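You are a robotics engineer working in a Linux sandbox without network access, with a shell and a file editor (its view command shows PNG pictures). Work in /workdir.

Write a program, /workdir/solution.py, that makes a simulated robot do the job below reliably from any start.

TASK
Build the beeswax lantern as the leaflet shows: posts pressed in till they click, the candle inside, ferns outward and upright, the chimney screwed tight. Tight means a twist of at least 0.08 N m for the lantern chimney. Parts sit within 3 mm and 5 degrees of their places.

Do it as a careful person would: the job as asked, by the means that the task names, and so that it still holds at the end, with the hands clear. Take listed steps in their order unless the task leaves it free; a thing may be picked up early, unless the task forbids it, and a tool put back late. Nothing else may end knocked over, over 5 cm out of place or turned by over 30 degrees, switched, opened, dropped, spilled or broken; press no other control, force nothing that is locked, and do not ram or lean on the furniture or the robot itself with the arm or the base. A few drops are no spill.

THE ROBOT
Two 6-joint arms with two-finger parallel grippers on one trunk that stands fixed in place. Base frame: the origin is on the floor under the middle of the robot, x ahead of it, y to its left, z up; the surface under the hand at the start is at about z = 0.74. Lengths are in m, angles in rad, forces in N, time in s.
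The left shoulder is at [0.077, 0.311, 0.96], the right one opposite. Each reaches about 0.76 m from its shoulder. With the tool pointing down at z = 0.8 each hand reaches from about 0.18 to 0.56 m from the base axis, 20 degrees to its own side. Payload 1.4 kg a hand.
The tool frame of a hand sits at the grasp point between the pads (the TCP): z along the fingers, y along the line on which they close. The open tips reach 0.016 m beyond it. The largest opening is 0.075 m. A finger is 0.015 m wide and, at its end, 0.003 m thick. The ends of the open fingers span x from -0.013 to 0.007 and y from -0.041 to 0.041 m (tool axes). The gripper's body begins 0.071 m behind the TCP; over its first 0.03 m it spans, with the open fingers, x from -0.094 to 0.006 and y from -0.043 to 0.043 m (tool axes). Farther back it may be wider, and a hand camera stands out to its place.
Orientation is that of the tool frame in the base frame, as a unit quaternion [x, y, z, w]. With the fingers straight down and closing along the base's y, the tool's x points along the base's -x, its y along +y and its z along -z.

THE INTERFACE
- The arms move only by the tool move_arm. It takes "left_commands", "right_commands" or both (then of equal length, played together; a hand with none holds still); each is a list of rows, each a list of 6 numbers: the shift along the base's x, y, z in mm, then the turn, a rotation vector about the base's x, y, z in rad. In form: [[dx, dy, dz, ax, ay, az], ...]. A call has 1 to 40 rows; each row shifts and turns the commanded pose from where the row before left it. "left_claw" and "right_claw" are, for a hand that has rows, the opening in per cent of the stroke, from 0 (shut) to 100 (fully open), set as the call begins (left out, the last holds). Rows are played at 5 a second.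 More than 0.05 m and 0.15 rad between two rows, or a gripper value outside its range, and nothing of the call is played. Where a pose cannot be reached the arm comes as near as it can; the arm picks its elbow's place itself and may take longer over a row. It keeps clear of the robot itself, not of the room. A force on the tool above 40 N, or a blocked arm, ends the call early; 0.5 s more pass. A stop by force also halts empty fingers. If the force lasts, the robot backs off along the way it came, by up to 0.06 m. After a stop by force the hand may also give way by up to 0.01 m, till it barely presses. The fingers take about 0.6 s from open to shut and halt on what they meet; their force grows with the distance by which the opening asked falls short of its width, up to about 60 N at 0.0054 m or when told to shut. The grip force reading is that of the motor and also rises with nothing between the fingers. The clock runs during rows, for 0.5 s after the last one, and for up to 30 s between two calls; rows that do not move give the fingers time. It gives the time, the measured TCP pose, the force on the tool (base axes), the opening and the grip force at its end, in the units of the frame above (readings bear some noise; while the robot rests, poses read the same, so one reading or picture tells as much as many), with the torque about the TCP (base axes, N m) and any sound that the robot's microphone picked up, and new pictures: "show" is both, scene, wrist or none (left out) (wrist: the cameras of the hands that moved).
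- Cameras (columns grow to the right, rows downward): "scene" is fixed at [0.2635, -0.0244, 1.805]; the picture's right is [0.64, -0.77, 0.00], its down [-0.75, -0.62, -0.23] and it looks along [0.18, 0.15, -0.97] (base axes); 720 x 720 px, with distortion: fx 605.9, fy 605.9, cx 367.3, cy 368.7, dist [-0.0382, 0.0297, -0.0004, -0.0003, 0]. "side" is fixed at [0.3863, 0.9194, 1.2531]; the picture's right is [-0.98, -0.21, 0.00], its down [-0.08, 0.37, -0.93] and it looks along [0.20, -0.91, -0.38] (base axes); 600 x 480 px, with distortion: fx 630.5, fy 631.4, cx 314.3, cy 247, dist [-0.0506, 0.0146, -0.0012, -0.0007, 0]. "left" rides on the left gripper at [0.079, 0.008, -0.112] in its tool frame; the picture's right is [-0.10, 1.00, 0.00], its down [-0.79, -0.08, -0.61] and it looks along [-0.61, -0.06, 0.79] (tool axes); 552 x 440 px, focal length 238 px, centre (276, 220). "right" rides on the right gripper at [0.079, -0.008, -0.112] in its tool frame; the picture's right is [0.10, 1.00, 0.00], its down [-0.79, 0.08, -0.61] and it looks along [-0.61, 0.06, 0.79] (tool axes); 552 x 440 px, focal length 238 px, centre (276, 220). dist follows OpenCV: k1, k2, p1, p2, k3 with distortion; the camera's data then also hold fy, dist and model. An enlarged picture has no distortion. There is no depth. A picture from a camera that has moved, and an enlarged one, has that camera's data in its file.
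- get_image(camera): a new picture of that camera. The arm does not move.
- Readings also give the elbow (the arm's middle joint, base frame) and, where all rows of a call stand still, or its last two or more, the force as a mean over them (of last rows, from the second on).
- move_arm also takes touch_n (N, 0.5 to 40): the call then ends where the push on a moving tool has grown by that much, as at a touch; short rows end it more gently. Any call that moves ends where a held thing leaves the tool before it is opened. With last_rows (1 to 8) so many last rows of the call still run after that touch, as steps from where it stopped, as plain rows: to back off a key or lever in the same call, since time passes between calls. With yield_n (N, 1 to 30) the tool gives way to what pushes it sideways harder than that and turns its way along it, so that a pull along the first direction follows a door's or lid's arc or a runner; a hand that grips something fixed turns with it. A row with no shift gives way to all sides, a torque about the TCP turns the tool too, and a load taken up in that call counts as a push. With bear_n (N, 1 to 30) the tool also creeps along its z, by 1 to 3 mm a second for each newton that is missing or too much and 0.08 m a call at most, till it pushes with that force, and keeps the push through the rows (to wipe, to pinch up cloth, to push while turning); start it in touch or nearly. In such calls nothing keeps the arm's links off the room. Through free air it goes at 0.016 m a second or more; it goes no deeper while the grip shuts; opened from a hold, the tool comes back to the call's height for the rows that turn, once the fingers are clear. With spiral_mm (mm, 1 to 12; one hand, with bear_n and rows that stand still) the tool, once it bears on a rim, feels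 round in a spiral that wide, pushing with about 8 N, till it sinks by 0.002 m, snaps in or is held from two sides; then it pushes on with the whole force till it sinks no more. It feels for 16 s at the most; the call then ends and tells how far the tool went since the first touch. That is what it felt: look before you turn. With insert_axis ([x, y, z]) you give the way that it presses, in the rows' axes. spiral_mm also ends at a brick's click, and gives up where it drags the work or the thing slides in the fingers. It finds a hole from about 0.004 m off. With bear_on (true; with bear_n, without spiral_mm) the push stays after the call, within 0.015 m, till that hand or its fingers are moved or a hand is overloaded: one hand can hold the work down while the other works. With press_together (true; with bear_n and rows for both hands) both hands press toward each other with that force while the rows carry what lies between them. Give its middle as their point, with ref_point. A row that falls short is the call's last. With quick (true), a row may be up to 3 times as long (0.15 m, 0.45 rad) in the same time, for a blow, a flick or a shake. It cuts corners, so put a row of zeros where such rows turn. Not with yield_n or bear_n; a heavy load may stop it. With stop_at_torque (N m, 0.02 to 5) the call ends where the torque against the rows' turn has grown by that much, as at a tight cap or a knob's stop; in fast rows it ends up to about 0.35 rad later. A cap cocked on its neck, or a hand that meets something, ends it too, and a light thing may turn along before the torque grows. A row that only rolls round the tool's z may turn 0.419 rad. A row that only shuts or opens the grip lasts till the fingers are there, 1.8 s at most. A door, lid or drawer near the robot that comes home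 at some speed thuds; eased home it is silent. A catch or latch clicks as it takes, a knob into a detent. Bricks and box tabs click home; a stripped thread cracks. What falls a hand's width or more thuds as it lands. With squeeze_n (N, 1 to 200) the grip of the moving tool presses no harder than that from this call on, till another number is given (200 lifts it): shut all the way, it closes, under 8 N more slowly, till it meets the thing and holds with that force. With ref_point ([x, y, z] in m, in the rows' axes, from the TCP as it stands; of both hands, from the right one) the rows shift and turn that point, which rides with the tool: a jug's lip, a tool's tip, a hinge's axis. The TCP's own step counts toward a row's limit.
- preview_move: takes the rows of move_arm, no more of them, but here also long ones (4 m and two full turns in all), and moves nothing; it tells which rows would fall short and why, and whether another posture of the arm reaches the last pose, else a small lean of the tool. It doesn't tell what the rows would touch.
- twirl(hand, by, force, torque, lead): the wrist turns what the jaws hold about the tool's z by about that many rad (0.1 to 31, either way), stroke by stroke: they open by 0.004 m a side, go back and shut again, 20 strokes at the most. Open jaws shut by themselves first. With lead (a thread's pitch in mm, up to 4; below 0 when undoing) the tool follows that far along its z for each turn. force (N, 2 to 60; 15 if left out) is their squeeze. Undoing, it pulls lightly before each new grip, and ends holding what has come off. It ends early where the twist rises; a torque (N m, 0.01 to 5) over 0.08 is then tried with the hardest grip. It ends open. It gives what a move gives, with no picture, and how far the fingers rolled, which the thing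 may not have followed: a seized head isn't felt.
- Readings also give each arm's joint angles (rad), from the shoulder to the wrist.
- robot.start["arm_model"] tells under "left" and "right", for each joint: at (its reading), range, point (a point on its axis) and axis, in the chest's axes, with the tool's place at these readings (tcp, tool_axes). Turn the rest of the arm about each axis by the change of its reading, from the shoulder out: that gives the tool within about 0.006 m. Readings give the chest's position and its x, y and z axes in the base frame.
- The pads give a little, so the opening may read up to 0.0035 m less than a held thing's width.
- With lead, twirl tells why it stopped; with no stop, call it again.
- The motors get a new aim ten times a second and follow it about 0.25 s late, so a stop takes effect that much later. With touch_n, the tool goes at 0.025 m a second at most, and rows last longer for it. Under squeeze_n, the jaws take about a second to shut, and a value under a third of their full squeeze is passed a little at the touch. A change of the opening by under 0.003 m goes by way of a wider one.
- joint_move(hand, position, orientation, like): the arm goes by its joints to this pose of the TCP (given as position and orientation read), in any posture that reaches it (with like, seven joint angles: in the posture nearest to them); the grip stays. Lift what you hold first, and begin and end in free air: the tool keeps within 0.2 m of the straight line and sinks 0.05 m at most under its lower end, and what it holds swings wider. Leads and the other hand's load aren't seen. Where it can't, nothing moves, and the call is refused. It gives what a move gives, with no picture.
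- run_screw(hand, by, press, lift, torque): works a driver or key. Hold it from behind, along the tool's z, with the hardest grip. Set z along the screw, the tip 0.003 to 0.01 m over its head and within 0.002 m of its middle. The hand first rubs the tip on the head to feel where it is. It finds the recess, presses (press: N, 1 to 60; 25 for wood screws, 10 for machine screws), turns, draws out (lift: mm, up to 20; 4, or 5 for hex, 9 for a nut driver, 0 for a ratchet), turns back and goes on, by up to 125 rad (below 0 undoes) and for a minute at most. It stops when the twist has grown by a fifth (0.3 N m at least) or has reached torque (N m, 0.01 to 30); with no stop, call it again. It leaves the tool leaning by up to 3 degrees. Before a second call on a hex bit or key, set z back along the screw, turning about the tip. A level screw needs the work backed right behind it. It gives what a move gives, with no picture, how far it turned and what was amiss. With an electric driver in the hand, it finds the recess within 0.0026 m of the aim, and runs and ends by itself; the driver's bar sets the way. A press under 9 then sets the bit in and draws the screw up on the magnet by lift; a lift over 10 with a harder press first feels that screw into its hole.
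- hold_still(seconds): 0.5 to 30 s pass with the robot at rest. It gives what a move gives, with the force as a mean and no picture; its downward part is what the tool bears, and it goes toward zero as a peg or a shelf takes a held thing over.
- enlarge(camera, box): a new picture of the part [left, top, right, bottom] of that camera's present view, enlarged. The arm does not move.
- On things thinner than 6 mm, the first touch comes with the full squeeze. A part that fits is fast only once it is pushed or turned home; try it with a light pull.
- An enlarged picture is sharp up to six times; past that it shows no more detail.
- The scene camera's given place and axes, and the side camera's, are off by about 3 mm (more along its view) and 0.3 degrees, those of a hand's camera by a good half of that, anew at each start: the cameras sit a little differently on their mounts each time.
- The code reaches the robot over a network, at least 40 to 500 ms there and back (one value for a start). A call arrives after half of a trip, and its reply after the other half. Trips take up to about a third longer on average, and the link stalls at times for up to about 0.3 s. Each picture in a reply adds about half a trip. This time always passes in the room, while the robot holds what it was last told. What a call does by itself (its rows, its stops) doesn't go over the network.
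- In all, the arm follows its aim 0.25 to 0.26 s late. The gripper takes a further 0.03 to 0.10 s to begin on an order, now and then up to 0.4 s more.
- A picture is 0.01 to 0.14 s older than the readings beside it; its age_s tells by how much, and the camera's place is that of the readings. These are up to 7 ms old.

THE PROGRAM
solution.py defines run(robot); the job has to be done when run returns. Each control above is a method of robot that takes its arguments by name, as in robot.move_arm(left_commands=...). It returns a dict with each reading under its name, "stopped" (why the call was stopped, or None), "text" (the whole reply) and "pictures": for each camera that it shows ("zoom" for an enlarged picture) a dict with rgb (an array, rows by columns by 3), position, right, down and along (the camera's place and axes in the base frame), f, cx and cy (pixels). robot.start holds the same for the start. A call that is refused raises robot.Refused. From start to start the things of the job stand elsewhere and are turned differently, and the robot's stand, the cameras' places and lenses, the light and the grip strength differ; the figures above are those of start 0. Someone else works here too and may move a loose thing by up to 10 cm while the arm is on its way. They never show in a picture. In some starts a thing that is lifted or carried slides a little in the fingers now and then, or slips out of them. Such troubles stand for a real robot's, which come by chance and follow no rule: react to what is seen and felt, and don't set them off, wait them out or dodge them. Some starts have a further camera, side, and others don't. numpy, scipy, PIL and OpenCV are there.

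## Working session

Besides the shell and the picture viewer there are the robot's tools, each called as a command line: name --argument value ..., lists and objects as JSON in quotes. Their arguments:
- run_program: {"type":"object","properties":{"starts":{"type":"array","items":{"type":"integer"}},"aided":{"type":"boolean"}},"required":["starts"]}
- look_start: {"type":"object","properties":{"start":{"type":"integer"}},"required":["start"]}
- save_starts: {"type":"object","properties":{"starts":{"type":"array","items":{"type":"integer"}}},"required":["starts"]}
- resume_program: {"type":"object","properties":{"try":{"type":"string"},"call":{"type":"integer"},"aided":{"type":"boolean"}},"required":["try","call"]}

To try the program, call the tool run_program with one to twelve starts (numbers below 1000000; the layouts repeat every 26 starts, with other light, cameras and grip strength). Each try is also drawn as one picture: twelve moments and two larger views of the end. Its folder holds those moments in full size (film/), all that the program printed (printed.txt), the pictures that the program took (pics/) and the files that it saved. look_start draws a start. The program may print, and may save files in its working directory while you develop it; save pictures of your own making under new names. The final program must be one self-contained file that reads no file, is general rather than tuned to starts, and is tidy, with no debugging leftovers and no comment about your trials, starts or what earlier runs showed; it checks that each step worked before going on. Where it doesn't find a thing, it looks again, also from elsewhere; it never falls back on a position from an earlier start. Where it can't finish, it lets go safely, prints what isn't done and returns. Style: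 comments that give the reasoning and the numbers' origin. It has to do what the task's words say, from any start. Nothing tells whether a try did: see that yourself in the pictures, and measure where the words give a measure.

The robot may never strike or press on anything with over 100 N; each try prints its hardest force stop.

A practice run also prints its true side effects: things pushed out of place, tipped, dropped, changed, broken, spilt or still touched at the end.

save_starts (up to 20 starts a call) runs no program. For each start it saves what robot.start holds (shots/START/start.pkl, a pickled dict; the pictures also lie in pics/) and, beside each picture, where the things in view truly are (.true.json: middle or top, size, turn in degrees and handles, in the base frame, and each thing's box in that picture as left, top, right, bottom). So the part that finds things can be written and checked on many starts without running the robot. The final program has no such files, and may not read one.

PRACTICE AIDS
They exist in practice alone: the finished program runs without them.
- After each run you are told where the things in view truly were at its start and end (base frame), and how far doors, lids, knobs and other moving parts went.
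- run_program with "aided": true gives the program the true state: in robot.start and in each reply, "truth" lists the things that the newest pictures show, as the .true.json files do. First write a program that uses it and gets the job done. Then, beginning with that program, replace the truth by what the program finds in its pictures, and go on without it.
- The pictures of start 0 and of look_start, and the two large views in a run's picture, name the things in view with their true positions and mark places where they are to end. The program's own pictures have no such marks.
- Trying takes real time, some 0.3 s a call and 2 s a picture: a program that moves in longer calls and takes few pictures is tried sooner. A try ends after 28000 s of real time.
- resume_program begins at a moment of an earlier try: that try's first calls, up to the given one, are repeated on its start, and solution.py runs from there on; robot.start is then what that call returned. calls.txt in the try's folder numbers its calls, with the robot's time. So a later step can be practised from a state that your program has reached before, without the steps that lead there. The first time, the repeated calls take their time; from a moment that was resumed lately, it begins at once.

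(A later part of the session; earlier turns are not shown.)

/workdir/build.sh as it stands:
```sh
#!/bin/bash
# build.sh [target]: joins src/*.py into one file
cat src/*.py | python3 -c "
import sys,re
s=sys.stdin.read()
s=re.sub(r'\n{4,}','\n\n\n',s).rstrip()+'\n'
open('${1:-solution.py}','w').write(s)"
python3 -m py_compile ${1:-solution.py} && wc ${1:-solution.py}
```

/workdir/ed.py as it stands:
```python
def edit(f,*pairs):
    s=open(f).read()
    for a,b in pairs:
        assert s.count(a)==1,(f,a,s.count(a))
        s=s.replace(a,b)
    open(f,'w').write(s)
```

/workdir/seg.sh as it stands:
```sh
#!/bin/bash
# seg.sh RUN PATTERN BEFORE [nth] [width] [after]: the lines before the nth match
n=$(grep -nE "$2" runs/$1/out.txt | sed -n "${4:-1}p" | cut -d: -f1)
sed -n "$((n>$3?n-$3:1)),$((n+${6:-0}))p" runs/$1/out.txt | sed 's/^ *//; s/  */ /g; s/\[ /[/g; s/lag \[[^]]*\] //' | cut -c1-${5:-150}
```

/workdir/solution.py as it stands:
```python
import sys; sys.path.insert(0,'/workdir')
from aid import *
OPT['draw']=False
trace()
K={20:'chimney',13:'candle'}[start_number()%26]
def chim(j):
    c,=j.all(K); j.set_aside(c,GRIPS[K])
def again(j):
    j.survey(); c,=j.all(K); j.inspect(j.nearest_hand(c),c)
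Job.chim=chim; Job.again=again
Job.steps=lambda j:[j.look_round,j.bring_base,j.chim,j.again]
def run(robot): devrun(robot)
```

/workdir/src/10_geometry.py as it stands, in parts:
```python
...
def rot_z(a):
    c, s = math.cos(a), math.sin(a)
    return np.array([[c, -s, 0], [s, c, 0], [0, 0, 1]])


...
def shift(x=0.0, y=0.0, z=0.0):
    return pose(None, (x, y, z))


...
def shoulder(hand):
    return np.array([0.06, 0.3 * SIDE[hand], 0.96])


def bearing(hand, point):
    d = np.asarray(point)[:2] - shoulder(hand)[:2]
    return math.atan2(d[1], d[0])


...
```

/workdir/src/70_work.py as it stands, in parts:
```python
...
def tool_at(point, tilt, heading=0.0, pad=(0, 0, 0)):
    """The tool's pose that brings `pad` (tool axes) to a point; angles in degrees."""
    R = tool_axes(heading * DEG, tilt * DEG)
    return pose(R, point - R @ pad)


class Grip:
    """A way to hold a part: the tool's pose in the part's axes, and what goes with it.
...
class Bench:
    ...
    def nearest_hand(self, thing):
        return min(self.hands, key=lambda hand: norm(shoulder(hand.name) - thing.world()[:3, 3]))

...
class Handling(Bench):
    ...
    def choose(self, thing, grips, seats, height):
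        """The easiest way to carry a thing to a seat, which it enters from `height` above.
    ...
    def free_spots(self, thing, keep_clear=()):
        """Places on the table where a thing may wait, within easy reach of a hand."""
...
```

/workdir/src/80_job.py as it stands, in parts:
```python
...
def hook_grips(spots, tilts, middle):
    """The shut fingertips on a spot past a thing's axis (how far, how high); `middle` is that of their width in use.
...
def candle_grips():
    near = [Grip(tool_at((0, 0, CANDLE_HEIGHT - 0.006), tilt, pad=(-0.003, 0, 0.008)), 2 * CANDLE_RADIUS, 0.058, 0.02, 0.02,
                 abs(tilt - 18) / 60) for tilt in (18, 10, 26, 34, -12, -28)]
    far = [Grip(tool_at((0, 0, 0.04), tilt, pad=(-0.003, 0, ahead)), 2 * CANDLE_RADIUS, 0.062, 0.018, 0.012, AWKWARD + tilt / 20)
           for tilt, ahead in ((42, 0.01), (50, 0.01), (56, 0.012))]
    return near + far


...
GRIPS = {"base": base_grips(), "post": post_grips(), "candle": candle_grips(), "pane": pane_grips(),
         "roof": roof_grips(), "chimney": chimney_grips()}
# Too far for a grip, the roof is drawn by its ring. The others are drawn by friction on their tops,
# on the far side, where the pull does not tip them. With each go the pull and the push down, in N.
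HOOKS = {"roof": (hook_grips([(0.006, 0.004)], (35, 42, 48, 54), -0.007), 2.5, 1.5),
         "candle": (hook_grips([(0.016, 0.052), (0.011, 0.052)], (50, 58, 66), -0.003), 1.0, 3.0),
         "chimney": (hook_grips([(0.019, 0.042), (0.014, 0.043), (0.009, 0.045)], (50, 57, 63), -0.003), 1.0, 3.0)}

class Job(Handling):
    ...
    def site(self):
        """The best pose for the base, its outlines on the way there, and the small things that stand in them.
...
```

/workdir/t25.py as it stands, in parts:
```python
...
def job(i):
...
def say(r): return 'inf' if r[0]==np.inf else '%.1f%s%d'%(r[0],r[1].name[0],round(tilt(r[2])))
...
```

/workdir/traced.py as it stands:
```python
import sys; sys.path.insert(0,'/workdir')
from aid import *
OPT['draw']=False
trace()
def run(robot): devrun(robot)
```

```bash
cd /workdir && python3 - <<'EOF'
from ed import edit
edit('src/80_job.py',
('''    far = [Grip(tool_at((0, 0, 0.04), tilt, pad=(-0.003, 0, ahead)), 2 * CANDLE_RADIUS, 0.062, 0.018, 0.012, AWKWARD + tilt / 20)
           for tilt, ahead in ((42, 0.01), (50, 0.01), (56, 0.012))]''',
 '''    # Fingertips that end short of its axis may squeeze it away, so those grips come last.
    far = [Grip(tool_at((0, 0, 0.043), tilt, pad=(-0.003, 0, ahead)), 2 * CANDLE_RADIUS, 0.062, 0.018, 0.012, tilt / 20 + ahead * 200)
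           for tilt, ahead in ((42, 0.01), (50, 0.01), (56, 0.01), (61, 0.01), (65, 0.01), (65, 0.012), (65, 0.014), (65, 0.017), (65, 0.02))]'''),
('''# Too far for a grip, the roof is drawn by its ring. The others are drawn by friction on their tops,
# on the far side, where the pull does not tip them. With each go the pull and the push down, in N.
''','''# Too far for a grip, the roof is drawn by its ring, and the chimney by the far slope of its cap,
# where the pull does not tip it. With each go the pull and the push down, in N.
'''),
('''         "candle": (hook_grips([(0.016, 0.052), (0.011, 0.052)], (50, 58, 66), -0.003), 1.0, 3.0),
''',''))
EOF
cat > t50.py <<'EOF'
from t25 import *
for i,kind in ((13,'candle'),(0,'candle')):
    j=job(i); j.base.T=j.site()[0]; c,=j.all(kind); h=j.nearest_hand(c); T0=c.T
    for extra in (-0.01,-0.005,0,0.005,0.01,0.015):
        b=bearing(h.name,T0[:3,3]); c.T=shift(*rot_z(b)@(extra,0,0))@T0
        a=j.choose(c,GRIPS[kind],j.free_spots(c),0.03)
        print(i,kind,'%.3f'%norm(c.T[:2,3]-shoulder(h.name)[:2]),say(a),len(a)>1 and GRIPS[kind].index(a[2]))
EOF
python3 t50.py; cp traced.py solution.py
```

```text
13 candle 0.729 6.9l61 9
13 candle 0.734 7.3l65 10
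13 candle 0.739 7.9l65 12
13 candle 0.744 8.5l65 14
13 candle 0.749 9.8l65 14
13 candle 0.754 inf False
0 candle 0.682 5.0r50 7
0 candle 0.687 5.1r56 8
0 candle 0.692 5.2r56 8
0 candle 0.697 5.3r56 8
0 candle 0.702 5.6r61 9
0 candle 0.707 5.7r61 9
```

```bash
cd /workdir && python3 - <<'EOF'
from ed import edit
edit('src/80_job.py',
('''    far = [Grip(tool_at((0, 0, 0.043), tilt, pad=(-0.003, 0, ahead)), 2 * CANDLE_RADIUS, 0.062, 0.018, 0.012, tilt / 20 + ahead * 200)
           for tilt, ahead in ((42, 0.01), (50, 0.01), (56, 0.01), (61, 0.01), (65, 0.01), (65, 0.012), (65, 0.014), (65, 0.017), (65, 0.02))]''',
'''    far = [Grip(tool_at((0, 0, 0.043), tilt, pad=(-0.003, 0, 0.01 + short / 1000)), 2 * CANDLE_RADIUS, 0.062, 0.018, 0.012,
                AWKWARD + tilt / 20 + short)
           for tilt, short in ((42, 0), (50, 0), (56, 0), (61, 0), (65, 0), (65, 2), (65, 4), (65, 7), (65, 10))]'''))
EOF
python3 t50.py | head -6; df -h . | tail -1
```

```text
13 candle 0.729 6.9l61 9
13 candle 0.734 7.3l65 10
13 candle 0.739 8.5l65 10
13 candle 0.744 11.2l65 11
13 candle 0.749 17.8l65 14
13 candle 0.754 inf False
/dev/vda        252G   21G   61G  26% /
```

run_program --starts '[268,321,279,384,273,267,278,281,283,284,276,266]'

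```text
start 268: the program ran to its end; ended at 1008 s after 569 calls; force stops 0; side effects: none; picture: runs/040_start268/film.png
truly, at the start (base frame, m): lantern base middle [0.467, -0.053, 0.753], turned -1.0 degrees; votive candle middle [0.642, -0.198, 0.765], turned 143.0 degrees; beeswax pane middle [0.337, -0.332, 0.8], turned -72.0 degrees; beeswax pane middle [0.375, -0.32, 0.8], turned -72.0 degrees; beeswax pane middle [0.413, -0.307, 0.8], turned -72.0 degrees; beeswax pane middle [0.451, -0.295, 0.8], turned -72.0 degrees; lantern roof middle [0.722, 0.289, 0.756], turned -148.0 degrees; lantern post middle [0.498, 0.285, 0.814], turned -120.0 degrees; lantern post middle [0.475, 0.243, 0.814], turned -120.0 degrees; lantern post middle [0.451, 0.201, 0.814], turned -120.0 degrees; lantern post middle [0.427, 0.16, 0.814], turned -120.0 degrees; lantern chimney middle [0.486, 0.444, 0.762], turned -97.0 degrees; pane holder middle [0.394, -0.314, 0.753], turned -72.0 degrees; post holder middle [0.463, 0.222, 0.75], turned -120.0 degrees
truly, at the end (base frame, m): lantern base middle [0.304, -0.049, 0.753], turned 1.0 degrees; votive candle middle [0.304, -0.049, 0.785], turned 179.0 degrees; beeswax pane middle [0.356, -0.049, 0.82], turned 91.0 degrees; beeswax pane middle [0.305, -0.101, 0.82], turned 1.0 degrees; beeswax pane middle [0.252, -0.05, 0.82], turned -89.0 degrees; beeswax pane middle [0.304, 0.003, 0.82], turned -179.0 degrees; lantern roof middle [0.722, 0.289, 0.756], turned -148.0 degrees; lantern post middle [0.357, -0.1, 0.82], turned -179.0 degrees; lantern post middle [0.253, -0.101, 0.82], turned -179.0 degrees; lantern post middle [0.356, 0.004, 0.82], turned -90.0 degrees; lantern post middle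 [0.252, 0.003, 0.82], turned -180.0 degrees; lantern chimney middle [0.486, 0.444, 0.762], turned -97.0 degrees; pane holder middle [0.393, -0.314, 0.753], turned -72.0 degrees; post holder middle [0.46, 0.223, 0.75], turned -119.0 degrees
GAVE UP mount_roof the roof is out of reach

start 321: the program ran to its end; ended at 1225 s after 735 calls; force stops 0; side effects: none; picture: runs/040_start321/film.png
truly, at the start (base frame, m): lantern base middle [0.513, -0.006, 0.753], turned 5.0 degrees; votive candle middle [0.455, 0.125, 0.765], turned 105.0 degrees; beeswax pane middle [0.412, -0.292, 0.8], turned -110.0 degrees; beeswax pane middle [0.45, -0.305, 0.8], turned -110.0 degrees; beeswax pane middle [0.487, -0.319, 0.8], turned -110.0 degrees; beeswax pane middle [0.525, -0.333, 0.8], turned -110.0 degrees; lantern roof middle [0.529, 0.474, 0.753], turned 134.0 degrees; lantern post middle [0.364, 0.227, 0.814], turned -129.0 degrees; lantern post middle [0.334, 0.189, 0.814], turned -129.0 degrees; lantern post middle [0.304, 0.152, 0.814], turned -129.0 degrees; lantern post middle [0.274, 0.115, 0.814], turned -129.0 degrees; lantern chimney middle [0.226, 0.356, 0.762], turned -62.0 degrees; post holder middle [0.319, 0.171, 0.75], turned -129.0 degrees; pane holder middle [0.469, -0.312, 0.753], turned -110.0 degrees; roof rest middle [0.553, 0.355, 0.746], turned -90.0 degrees
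truly, at the end (base frame, m): lantern base middle [0.327, -0.047, 0.753], turned -1.0 degrees; votive candle middle [0.327, -0.047, 0.785], turned 79.0 degrees; beeswax pane middle [0.328, 0.005, 0.82], turned 179.0 degrees; beeswax pane middle [0.326, -0.099, 0.82], turned -1.0 degrees; beeswax pane middle [0.379, -0.048, 0.82], turned 89.0 degrees; beeswax pane middle [0.275, -0.047, 0.82], turned -91.0 degrees; lantern roof middle [0.327, -0.047, 0.883], turned -1.0 degrees; lantern post middle [0.379, -0.1, 0.82], turned 179.0 degrees; lantern post middle [0.275, -0.098, 0.82], turned 179.0 degrees; lantern post middle [0.38, 0.004, 0.82], turned -91.0 degrees; lantern post middle [0.276, 0.006, 0.82], turned -91.0 degrees; lantern chimney middle [0.327, -0.047, 0.904], turned -19.0 degrees; pane holder middle [0.468, -0.312, 0.753], turned -110.0 degrees; post holder middle [0.318, 0.171, 0.75], turned -129.0 degrees; roof rest middle [0.553, 0.355, 0.746], turned -90.0 degrees
ALL DONE 732

start 279: the program ran to its end; ended at 1455 s after 868 calls; force stops 0; side effects: none; picture: runs/040_start279/film.png
truly, at the start (base frame, m): lantern base middle [0.486, -0.087, 0.753], turned 45.0 degrees; votive candle middle [0.67, -0.052, 0.765], turned -4.0 degrees; beeswax pane middle [0.492, -0.338, 0.8], turned -71.0 degrees; beeswax pane middle [0.529, -0.325, 0.8], turned -71.0 degrees; beeswax pane middle [0.567, -0.313, 0.8], turned -71.0 degrees; beeswax pane middle [0.605, -0.3, 0.8], turned -71.0 degrees; lantern roof middle [0.572, 0.133, 0.746], turned 97.0 degrees; lantern post middle [0.393, 0.289, 0.814], turned -123.0 degrees; lantern post middle [0.367, 0.249, 0.814], turned -123.0 degrees; lantern post middle [0.34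, 0.209, 0.814], turned -123.0 degrees; lantern post middle [0.314, 0.169, 0.814], turned -123.0 degrees; lantern chimney middle [0.695, 0.089, 0.762], turned 97.0 degrees; post holder middle [0.354, 0.229, 0.75], turned -123.0 degrees; pane holder middle [0.548, -0.319, 0.753], turned -71.0 degrees; roof rest middle [0.603, 0.305, 0.746], turned -90.0 degrees
truly, at the end (base frame, m): lantern base middle [0.319, -0.043, 0.753], turned 87.0 degrees; votive candle middle [0.319, -0.043, 0.785], turned 14.0 degrees; beeswax pane middle [0.317, -0.095, 0.82], turned -3.0 degrees; beeswax pane middle [0.322, 0.009, 0.82], turned 177.0 degrees; beeswax pane middle [0.267, -0.04, 0.82], turned -93.0 degrees; beeswax pane middle [0.371, -0.046, 0.82], turned 87.0 degrees; lantern roof middle [0.319, -0.043, 0.883], turned 87.0 degrees; lantern post middle [0.369, -0.098, 0.82], turned 176.0 degrees; lantern post middle [0.265, -0.092, 0.82], turned 177.0 degrees; lantern post middle [0.374, 0.006, 0.82], turned -93.0 degrees; lantern post middle [0.27, 0.012, 0.82], turned 176.0 degrees; lantern chimney middle [0.319, -0.043, 0.904], turned 81.0 degrees; post holder middle [0.352, 0.23, 0.75], turned -123.0 degrees; pane holder middle [0.55, -0.322, 0.753], turned -72.0 degrees
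ALL DONE 865

start 384: the program ran to its end; ended at 1501 s after 853 calls; force stops 1, the hardest at 40 N; side effects: none; picture: runs/040_start384/film.png
truly, at the start (base frame, m): lantern base middle [0.605, 0.09, 0.753], turned -75.0 degrees; votive candle middle [0.478, -0.046, 0.765], turned 82.0 degrees; beeswax pane middle [0.436, -0.229, 0.8], turned -71.0 degrees; beeswax pane middle [0.474, -0.216, 0.8], turned -71.0 degrees; beeswax pane middle [0.512, -0.204, 0.8], turned -71.0 degrees; beeswax pane middle [0.549, -0.191, 0.8], turned -71.0 degrees; lantern roof middle [0.673, 0.324, 0.754], turned 0.0 degrees; lantern post middle [0.475, 0.381, 0.814], turned -81.0 degrees; lantern post middle [0.482, 0.334, 0.814], turned -81.0 degrees; lantern post middle [0.49, 0.287, 0.814], turned -81.0 degrees; lantern post middle [0.498, 0.239, 0.814], turned -81.0 degrees; lantern chimney middle [0.754, 0.063, 0.762], turned 41.0 degrees; post holder middle [0.486, 0.31, 0.75], turned -81.0 degrees; pane holder middle [0.493, -0.21, 0.753], turned -71.0 degrees
truly, at the end (base frame, m): lantern base middle [0.378, -0.055, 0.753], turned -97.0 degrees; votive candle middle [0.377, -0.056, 0.785], turned 92.0 degrees; beeswax pane middle [0.326, -0.049, 0.82], turned -97.0 degrees; beeswax pane middle [0.384, -0.003, 0.82], turned 174.0 degrees; beeswax pane middle [0.371, -0.107, 0.82], turned -7.0 degrees; beeswax pane middle [0.429, -0.061, 0.82], turned 83.0 degrees; lantern roof middle [0.378, -0.055, 0.883], turned -7.0 degrees; lantern post middle [0.424, -0.113, 0.82], turned -97.0 degrees; lantern post middle [0.436, -0.009, 0.82], turned -97.0 degrees; lantern post middle [0.32, -0.101, 0.82], turned 173.0 degrees; lantern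 post middle [0.332, 0.003, 0.82], turned -97.0 degrees; lantern chimney middle [0.378, -0.055, 0.904], turned 23.0 degrees; post holder middle [0.484, 0.31, 0.75], turned -81.0 degrees; pane holder middle [0.472, -0.211, 0.753], turned -71.0 degrees
ALL DONE 850

start 273: the program ran to its end; ended at 1486 s after 878 calls; force stops 0; side effects: none; picture: runs/040_start273/film.png
truly, at the start (base frame, m): lantern base middle [0.438, 0.041, 0.753], turned 79.0 degrees; votive candle middle [0.746, 0.026, 0.765], turned -29.0 degrees; beeswax pane middle [0.477, -0.161, 0.8], turned -79.0 degrees; beeswax pane middle [0.516, -0.154, 0.8], turned -79.0 degrees; beeswax pane middle [0.555, -0.146, 0.8], turned -79.0 degrees; beeswax pane middle [0.595, -0.138, 0.8], turned -79.0 degrees; lantern roof middle [0.662, 0.259, 0.754], turned 145.0 degrees; lantern post middle [0.511, 0.32, 0.814], turned -84.0 degrees; lantern post middle [0.516, 0.272, 0.814], turned -84.0 degrees; lantern post middle [0.521, 0.225, 0.814], turned -84.0 degrees; lantern post middle [0.526, 0.177, 0.814], turned -84.0 degrees; lantern chimney middle [0.368, 0.205, 0.762], turned -177.0 degrees; post holder middle [0.518, 0.249, 0.75], turned -84.0 degrees
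truly, at the end (base frame, m): lantern base middle [0.307, -0.07, 0.753], turned 65.0 degrees; votive candle middle [0.308, -0.07, 0.785], turned -78.0 degrees; beeswax pane middle [0.286, -0.117, 0.82], turned -25.0 degrees; beeswax pane middle [0.26, -0.048, 0.82], turned -115.0 degrees; beeswax pane middle [0.354, -0.092, 0.82], turned 65.0 degrees; beeswax pane middle [0.329, -0.023, 0.82], turned 155.0 degrees; lantern roof middle [0.307, -0.07, 0.883], turned 155.0 degrees; lantern post middle [0.333, -0.139, 0.82], turned 155.0 degrees; lantern post middle [0.238, -0.096, 0.82], turned 155.0 degrees; lantern post middle [0.376, -0.044, 0.82], turned -115.0 degrees; lantern post middle [0.282, -0.001, 0.82], turned 155.0 degrees; lantern chimney middle [0.307, -0.07, 0.904], turned 147.0 degrees; post holder middle [0.517, 0.249, 0.75], turned -84.0 degrees
ALL DONE 875

start 267: the program ran to its end; ended at 1277 s after 781 calls; force stops 0; side effects: none; picture: runs/040_start267/film.png
truly, at the start (base frame, m): lantern base middle [0.407, -0.05, 0.753], turned -140.0 degrees; votive candle middle [0.489, -0.485, 0.765], turned 82.0 degrees; beeswax pane middle [0.415, -0.369, 0.8], turned -92.0 degrees; beeswax pane middle [0.455, -0.37, 0.8], turned -92.0 degrees; beeswax pane middle [0.495, -0.372, 0.8], turned -92.0 degrees; beeswax pane middle [0.535, -0.374, 0.8], turned -92.0 degrees; lantern roof middle [0.585, 0.275, 0.755], turned -83.0 degrees; lantern post middle [0.386, 0.283, 0.814], turned -105.0 degrees; lantern post middle [0.374, 0.237, 0.814], turned -105.0 degrees; lantern post middle [0.361, 0.19, 0.814], turned -105.0 degrees; lantern post middle [0.349, 0.144, 0.814], turned -105.0 degrees; lantern chimney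 middle [0.394, -0.198, 0.762], turned 166.0 degrees; post holder middle [0.367, 0.213, 0.75], turned -105.0 degrees; pane holder middle [0.475, -0.371, 0.753], turned -92.0 degrees; roof rest middle [0.515, 0.231, 0.746], turned -58.0 degrees
truly, at the end (base frame, m): lantern base middle [0.315, -0.052, 0.753], turned -174.0 degrees; votive candle middle [0.314, -0.053, 0.785], turned 143.0 degrees; beeswax pane middle [0.366, -0.047, 0.82], turned 96.0 degrees; beeswax pane middle [0.309, 0.0, 0.82], turned -174.0 degrees; beeswax pane middle [0.263, -0.057, 0.82], turned -84.0 degrees; beeswax pane middle [0.32, -0.104, 0.82], turned 6.0 degrees; lantern roof middle [0.315, -0.052, 0.883], turned -175.0 degrees; lantern post middle [0.258, -0.006, 0.82], turned -175.0 degrees; lantern post middle [0.372, -0.099, 0.82], turned -175.0 degrees; lantern post middle [0.268, -0.109, 0.82], turned -175.0 degrees; lantern post middle [0.362, 0.005, 0.82], turned -175.0 degrees; lantern chimney middle [0.315, -0.052, 0.904], turned 179.0 degrees; pane holder middle [0.475, -0.371, 0.753], turned -92.0 degrees; post holder middle [0.366, 0.214, 0.75], turned -105.0 degrees; roof rest middle [0.515, 0.231, 0.746], turned -58.0 degrees
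ALL DONE 778

start 278: the program ran to its end; ended at 1407 s after 863 calls; force stops 0; side effects: none; picture: runs/040_start278/film.png
truly, at the start (base frame, m): lantern base middle [0.382, -0.055, 0.753], turned 81.0 degrees; votive candle middle [0.534, 0.043, 0.765], turned 163.0 degrees; beeswax pane middle [0.399, -0.234, 0.8], turned -74.0 degrees; beeswax pane middle [0.437, -0.223, 0.8], turned -74.0 degrees; beeswax pane middle [0.476, -0.212, 0.8], turned -74.0 degrees; beeswax pane middle [0.514, -0.201, 0.8], turned -74.0 degrees; lantern roof middle [0.326, 0.121, 0.746], turned 90.0 degrees; lantern post middle [0.487, 0.296, 0.814], turned -82.0 degrees; lantern post middle [0.494, 0.249, 0.814], turned -82.0 degrees; lantern post middle [0.501, 0.201, 0.814], turned -82.0 degrees; lantern post middle [0.508, 0.154, 0.814], turned -82.0 degrees; lantern chimney middle [0.703, 0.173, 0.762], turned -91.0 degrees; post holder middle [0.498, 0.225, 0.75], turned -82.0 degrees; pane holder middle [0.456, -0.218, 0.753], turned -74.0 degrees; roof rest middle [0.603, 0.305, 0.746], turned -90.0 degrees
truly, at the end (base frame, m): lantern base middle [0.314, -0.047, 0.753], turned 88.0 degrees; votive candle middle [0.314, -0.046, 0.785], turned 145.0 degrees; beeswax pane middle [0.366, -0.049, 0.82], turned 88.0 degrees; beeswax pane middle [0.312, -0.099, 0.82], turned -2.0 degrees; beeswax pane middle [0.316, 0.005, 0.82], turned 178.0 degrees; beeswax pane middle [0.262, -0.046, 0.82], turned -92.0 degrees; lantern roof middle [0.314, -0.047, 0.883], turned 87.0 degrees; lantern post middle [0.365, -0.101, 0.82], turned 177.0 degrees; lantern post middle [0.261, -0.097, 0.82], turned 178.0 degrees; lantern post middle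 [0.368, 0.003, 0.82], turned -92.0 degrees; lantern post middle [0.264, 0.007, 0.82], turned 178.0 degrees; lantern chimney middle [0.314, -0.047, 0.904], turned -142.0 degrees; pane holder middle [0.456, -0.218, 0.753], turned -74.0 degrees; post holder middle [0.495, 0.225, 0.75], turned -81.0 degrees
ALL DONE 860

start 281: the program ran to its end; ended at 1323 s after 786 calls; force stops 0; side effects: none; picture: runs/040_start281/film.png
truly, at the start (base frame, m): lantern base middle [0.576, 0.09, 0.753], turned 178.0 degrees; votive candle middle [0.468, -0.078, 0.765], turned 45.0 degrees; beeswax pane middle [0.43, -0.268, 0.8], turned -90.0 degrees; beeswax pane middle [0.47, -0.268, 0.8], turned -90.0 degrees; beeswax pane middle [0.51, -0.268, 0.8], turned -90.0 degrees; beeswax pane middle [0.55, -0.267, 0.8], turned -90.0 degrees; lantern roof middle [0.587, 0.416, 0.758], turned 45.0 degrees; lantern post middle [0.342, 0.258, 0.814], turned -53.0 degrees; lantern post middle [0.371, 0.22, 0.814], turned -53.0 degrees; lantern post middle [0.4, 0.182, 0.814], turned -53.0 degrees; lantern post middle [0.428, 0.143, 0.814], turned -53.0 degrees; lantern chimney middle [0.415, 0.392, 0.762], turned 146.0 degrees; post holder middle [0.385, 0.201, 0.75], turned -53.0 degrees; roof rest middle [0.549, 0.394, 0.746], turned -125.0 degrees; pane holder middle [0.49, -0.268, 0.753], turned -90.0 degrees
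truly, at the end (base frame, m): lantern base middle [0.321, -0.065, 0.753], turned 178.0 degrees; votive candle middle [0.322, -0.064, 0.785], turned 67.0 degrees; beeswax pane middle [0.319, -0.117, 0.82], turned -2.0 degrees; beeswax pane middle [0.373, -0.067, 0.82], turned 88.0 degrees; beeswax pane middle [0.322, -0.013, 0.82], turned 178.0 degrees; beeswax pane middle [0.269, -0.063, 0.82], turned -92.0 degrees; lantern roof middle [0.321, -0.065, 0.883], turned -3.0 degrees; lantern post middle [0.371, -0.118, 0.82], turned -93.0 degrees; lantern post middle [0.267, -0.115, 0.82], turned -93.0 degrees; lantern post middle [0.375, -0.014, 0.82], turned -3.0 degrees; lantern post middle [0.271, -0.011, 0.82], turned -93.0 degrees; lantern chimney middle [0.321, -0.065, 0.904], turned 74.0 degrees; post holder middle [0.383, 0.203, 0.75], turned -53.0 degrees; pane holder middle [0.49, -0.268, 0.753], turned -90.0 degrees; roof rest middle [0.549, 0.394, 0.746], turned -125.0 degrees
ALL DONE 783

start 283: the program ran to its end; ended at 1484 s after 821 calls; force stops 0; side effects: none; picture: runs/040_start283/film.png
truly, at the start (base frame, m): lantern base middle [0.448, 0.025, 0.753], turned 69.0 degrees; votive candle middle [0.555, -0.112, 0.765], turned -155.0 degrees; beeswax pane middle [0.396, -0.318, 0.8], turned -61.0 degrees; beeswax pane middle [0.431, -0.299, 0.8], turned -61.0 degrees; beeswax pane middle [0.466, -0.279, 0.8], turned -61.0 degrees; beeswax pane middle [0.501, -0.26, 0.8], turned -61.0 degrees; lantern roof middle [0.545, 0.272, 0.753], turned -76.0 degrees; lantern post middle [0.351, 0.36, 0.814], turned -85.0 degrees; lantern post middle [0.355, 0.312, 0.814], turned -85.0 degrees; lantern post middle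 [0.359, 0.264, 0.814], turned -85.0 degrees; lantern post middle [0.363, 0.216, 0.814], turned -85.0 degrees; lantern chimney middle [0.348, 0.438, 0.762], turned 138.0 degrees; post holder middle [0.357, 0.288, 0.75], turned -85.0 degrees; pane holder middle [0.448, -0.289, 0.753], turned -61.0 degrees; roof rest middle [0.558, 0.375, 0.746], turned -85.0 degrees
truly, at the end (base frame, m): lantern base middle [0.314, -0.034, 0.753], turned 88.0 degrees; votive candle middle [0.314, -0.034, 0.785], turned -129.0 degrees; beeswax pane middle [0.366, -0.036, 0.82], turned 88.0 degrees; beeswax pane middle [0.312, -0.086, 0.82], turned -2.0 degrees; beeswax pane middle [0.262, -0.032, 0.82], turned -92.0 degrees; beeswax pane middle [0.315, 0.018, 0.82], turned 178.0 degrees; lantern roof middle [0.314, -0.034, 0.883], turned 177.0 degrees; lantern post middle [0.364, -0.088, 0.82], turned 177.0 degrees; lantern post middle [0.26, -0.084, 0.82], turned 177.0 degrees; lantern post middle [0.368, 0.016, 0.82], turned -92.0 degrees; lantern post middle [0.264, 0.02, 0.82], turned 178.0 degrees; lantern chimney middle [0.314, -0.034, 0.904], turned 57.0 degrees; post holder middle [0.355, 0.288, 0.75], turned -85.0 degrees; pane holder middle [0.448, -0.293, 0.753], turned -76.0 degrees; roof rest middle [0.558, 0.375, 0.746], turned -85.0 degrees
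ALL DONE 818

start 284: the program ran to its end; ended at 1341 s after 825 calls; force stops 0; side effects: none; picture: runs/040_start284/film.png
truly, at the start (base frame, m): lantern base middle [0.388, -0.023, 0.753], turned 14.0 degrees; votive candle middle [0.385, -0.266, 0.765], turned 110.0 degrees; beeswax pane middle [0.487, -0.321, 0.8], turned -106.0 degrees; beeswax pane middle [0.526, -0.332, 0.8], turned -106.0 degrees; beeswax pane middle [0.564, -0.343, 0.8], turned -106.0 degrees; beeswax pane middle [0.603, -0.355, 0.8], turned -106.0 degrees; lantern roof middle [0.642, 0.172, 0.755], turned -39.0 degrees; lantern post middle [0.485, 0.304, 0.814], turned -100.0 degrees; lantern post middle [0.477, 0.257, 0.814], turned -100.0 degrees; lantern post middle [0.468, 0.21, 0.814], turned -100.0 degrees; lantern post middle [0.46, 0.162, 0.814], turned -100.0 degrees; lantern chimney middle [0.339, 0.126, 0.762], turned -5.0 degrees; post holder middle [0.472, 0.233, 0.75], turned -100.0 degrees; pane holder middle [0.545, -0.338, 0.753], turned -106.0 degrees; roof rest middle [0.603, 0.255, 0.746], turned -90.0 degrees
truly, at the end (base frame, m): lantern base middle [0.314, -0.045, 0.753], turned 1.0 degrees; votive candle middle [0.314, -0.045, 0.785], turned 156.0 degrees; beeswax pane middle [0.315, -0.097, 0.82], turned 1.0 degrees; beeswax pane middle [0.262, -0.047, 0.82], turned -89.0 degrees; beeswax pane middle [0.313, 0.007, 0.82], turned -179.0 degrees; beeswax pane middle [0.366, -0.045, 0.82], turned 91.0 degrees; lantern roof middle [0.314, -0.045, 0.883], turned -90.0 degrees; lantern post middle [0.367, -0.097, 0.82], turned -180.0 degrees; lantern post middle [0.263, -0.098, 0.82], turned -180.0 degrees; lantern post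 middle [0.365, 0.007, 0.82], turned -179.0 degrees; lantern post middle [0.261, 0.006, 0.82], turned -180.0 degrees; lantern chimney middle [0.314, -0.045, 0.904], turned -35.0 degrees; pane holder middle [0.542, -0.338, 0.753], turned -106.0 degrees; post holder middle [0.47, 0.234, 0.75], turned -100.0 degrees
ALL DONE 822

start 276: the program ran to its end; ended at 1332 s after 624 calls; force stops 0; side effects: none; picture: runs/040_start276/film.png
truly, at the start (base frame, m): lantern base middle [0.489, -0.068, 0.753], turned 147.0 degrees; votive candle middle [0.337, -0.199, 0.765], turned -50.0 degrees; beeswax pane middle [0.465, -0.384, 0.8], turned -101.0 degrees; beeswax pane middle [0.505, -0.392, 0.8], turned -101.0 degrees; beeswax pane middle [0.544, -0.4, 0.8], turned -101.0 degrees; beeswax pane middle [0.583, -0.408, 0.8], turned -101.0 degrees; lantern roof middle [0.683, 0.213, 0.755], turned -94.0 degrees; lantern post middle [0.492, 0.247, 0.814], turned -88.0 degrees; lantern post middle [0.493, 0.199, 0.814], turned -88.0 degrees; lantern post middle [0.495, 0.151, 0.814], turned -88.0 degrees; lantern post middle [0.497, 0.103, 0.814], turned -88.0 degrees; lantern chimney middle [0.652, 0.085, 0.762], turned 23.0 degrees; pane holder middle [0.524, -0.396, 0.753], turned -101.0 degrees; post holder middle [0.494, 0.175, 0.75], turned -88.0 degrees
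truly, at the end (base frame, m): lantern base middle [0.322, -0.042, 0.753], turned 176.0 degrees; votive candle middle [0.321, -0.042, 0.785], turned -30.0 degrees; beeswax pane middle [0.27, -0.038, 0.82], turned -94.0 degrees; beeswax pane middle [0.373, -0.046, 0.82], turned 85.0 degrees; beeswax pane middle [0.317, -0.094, 0.82], turned -5.0 degrees; beeswax pane middle [0.401, -0.171, 0.742], turned -101.0 degrees; lantern roof middle [0.683, 0.213, 0.755], turned -94.0 degrees; lantern post middle [0.37, -0.098, 0.82], turned 175.0 degrees; lantern post middle [0.266, -0.09, 0.82], turned 175.0 degrees; lantern post middle [0.378, 0.006, 0.82], turned -95.0 degrees; lantern post middle [0.274, 0.014, 0.82], turned 175.0 degrees; lantern chimney middle [0.652, 0.085, 0.762], turned 23.0 degrees; pane holder middle [0.468, -0.358, 0.753], turned -101.0 degrees
GAVE UP mount_pane a pane has fallen where the hands can't take it up

start 266: the program ran to its end; ended at 1494 s after 825 calls; force stops 0; side effects: none; picture: runs/040_start266/film.png
truly, at the start (base frame, m): lantern base middle [0.455, -0.004, 0.753], turned 76.0 degrees; votive candle middle [0.484, -0.188, 0.765], turned 7.0 degrees; beeswax pane middle [0.417, -0.401, 0.8], turned -79.0 degrees; beeswax pane middle [0.456, -0.393, 0.8], turned -79.0 degrees; beeswax pane middle [0.496, -0.386, 0.8], turned -79.0 degrees; beeswax pane middle [0.535, -0.378, 0.8], turned -79.0 degrees; lantern roof middle [0.75, 0.218, 0.746], turned -156.0 degrees; lantern post middle [0.449, 0.261, 0.814], turned -69.0 degrees; lantern post middle [0.466, 0.216, 0.814], turned -69.0 degrees; lantern post middle [0.483, 0.171, 0.814], turned -69.0 degrees; lantern post middle [0.5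, 0.126, 0.814], turned -69.0 degrees; lantern chimney middle [0.591, -0.146, 0.762], turned -62.0 degrees; pane holder middle [0.476, -0.389, 0.753], turned -79.0 degrees; post holder middle [0.475, 0.194, 0.75], turned -69.0 degrees
truly, at the end (base frame, m): lantern base middle [0.318, -0.033, 0.753], turned 88.0 degrees; votive candle middle [0.318, -0.033, 0.785], turned 31.0 degrees; beeswax pane middle [0.37, -0.035, 0.82], turned 88.0 degrees; beeswax pane middle [0.316, -0.085, 0.82], turned -2.0 degrees; beeswax pane middle [0.32, 0.019, 0.82], turned 178.0 degrees; beeswax pane middle [0.266, -0.031, 0.82], turned -92.0 degrees; lantern roof middle [0.318, -0.033, 0.883], turned 88.0 degrees; lantern post middle [0.369, -0.086, 0.82], turned 178.0 degrees; lantern post middle [0.265, -0.083, 0.82], turned 178.0 degrees; lantern post middle [0.372, 0.018, 0.82], turned -92.0 degrees; lantern post middle [0.268, 0.021, 0.82], turned -92.0 degrees; lantern chimney middle [0.318, -0.033, 0.904], turned -24.0 degrees; pane holder middle [0.478, -0.393, 0.753], turned -79.0 degrees; post holder middle [0.473, 0.194, 0.75], turned -70.0 degrees
ALL DONE 822
```

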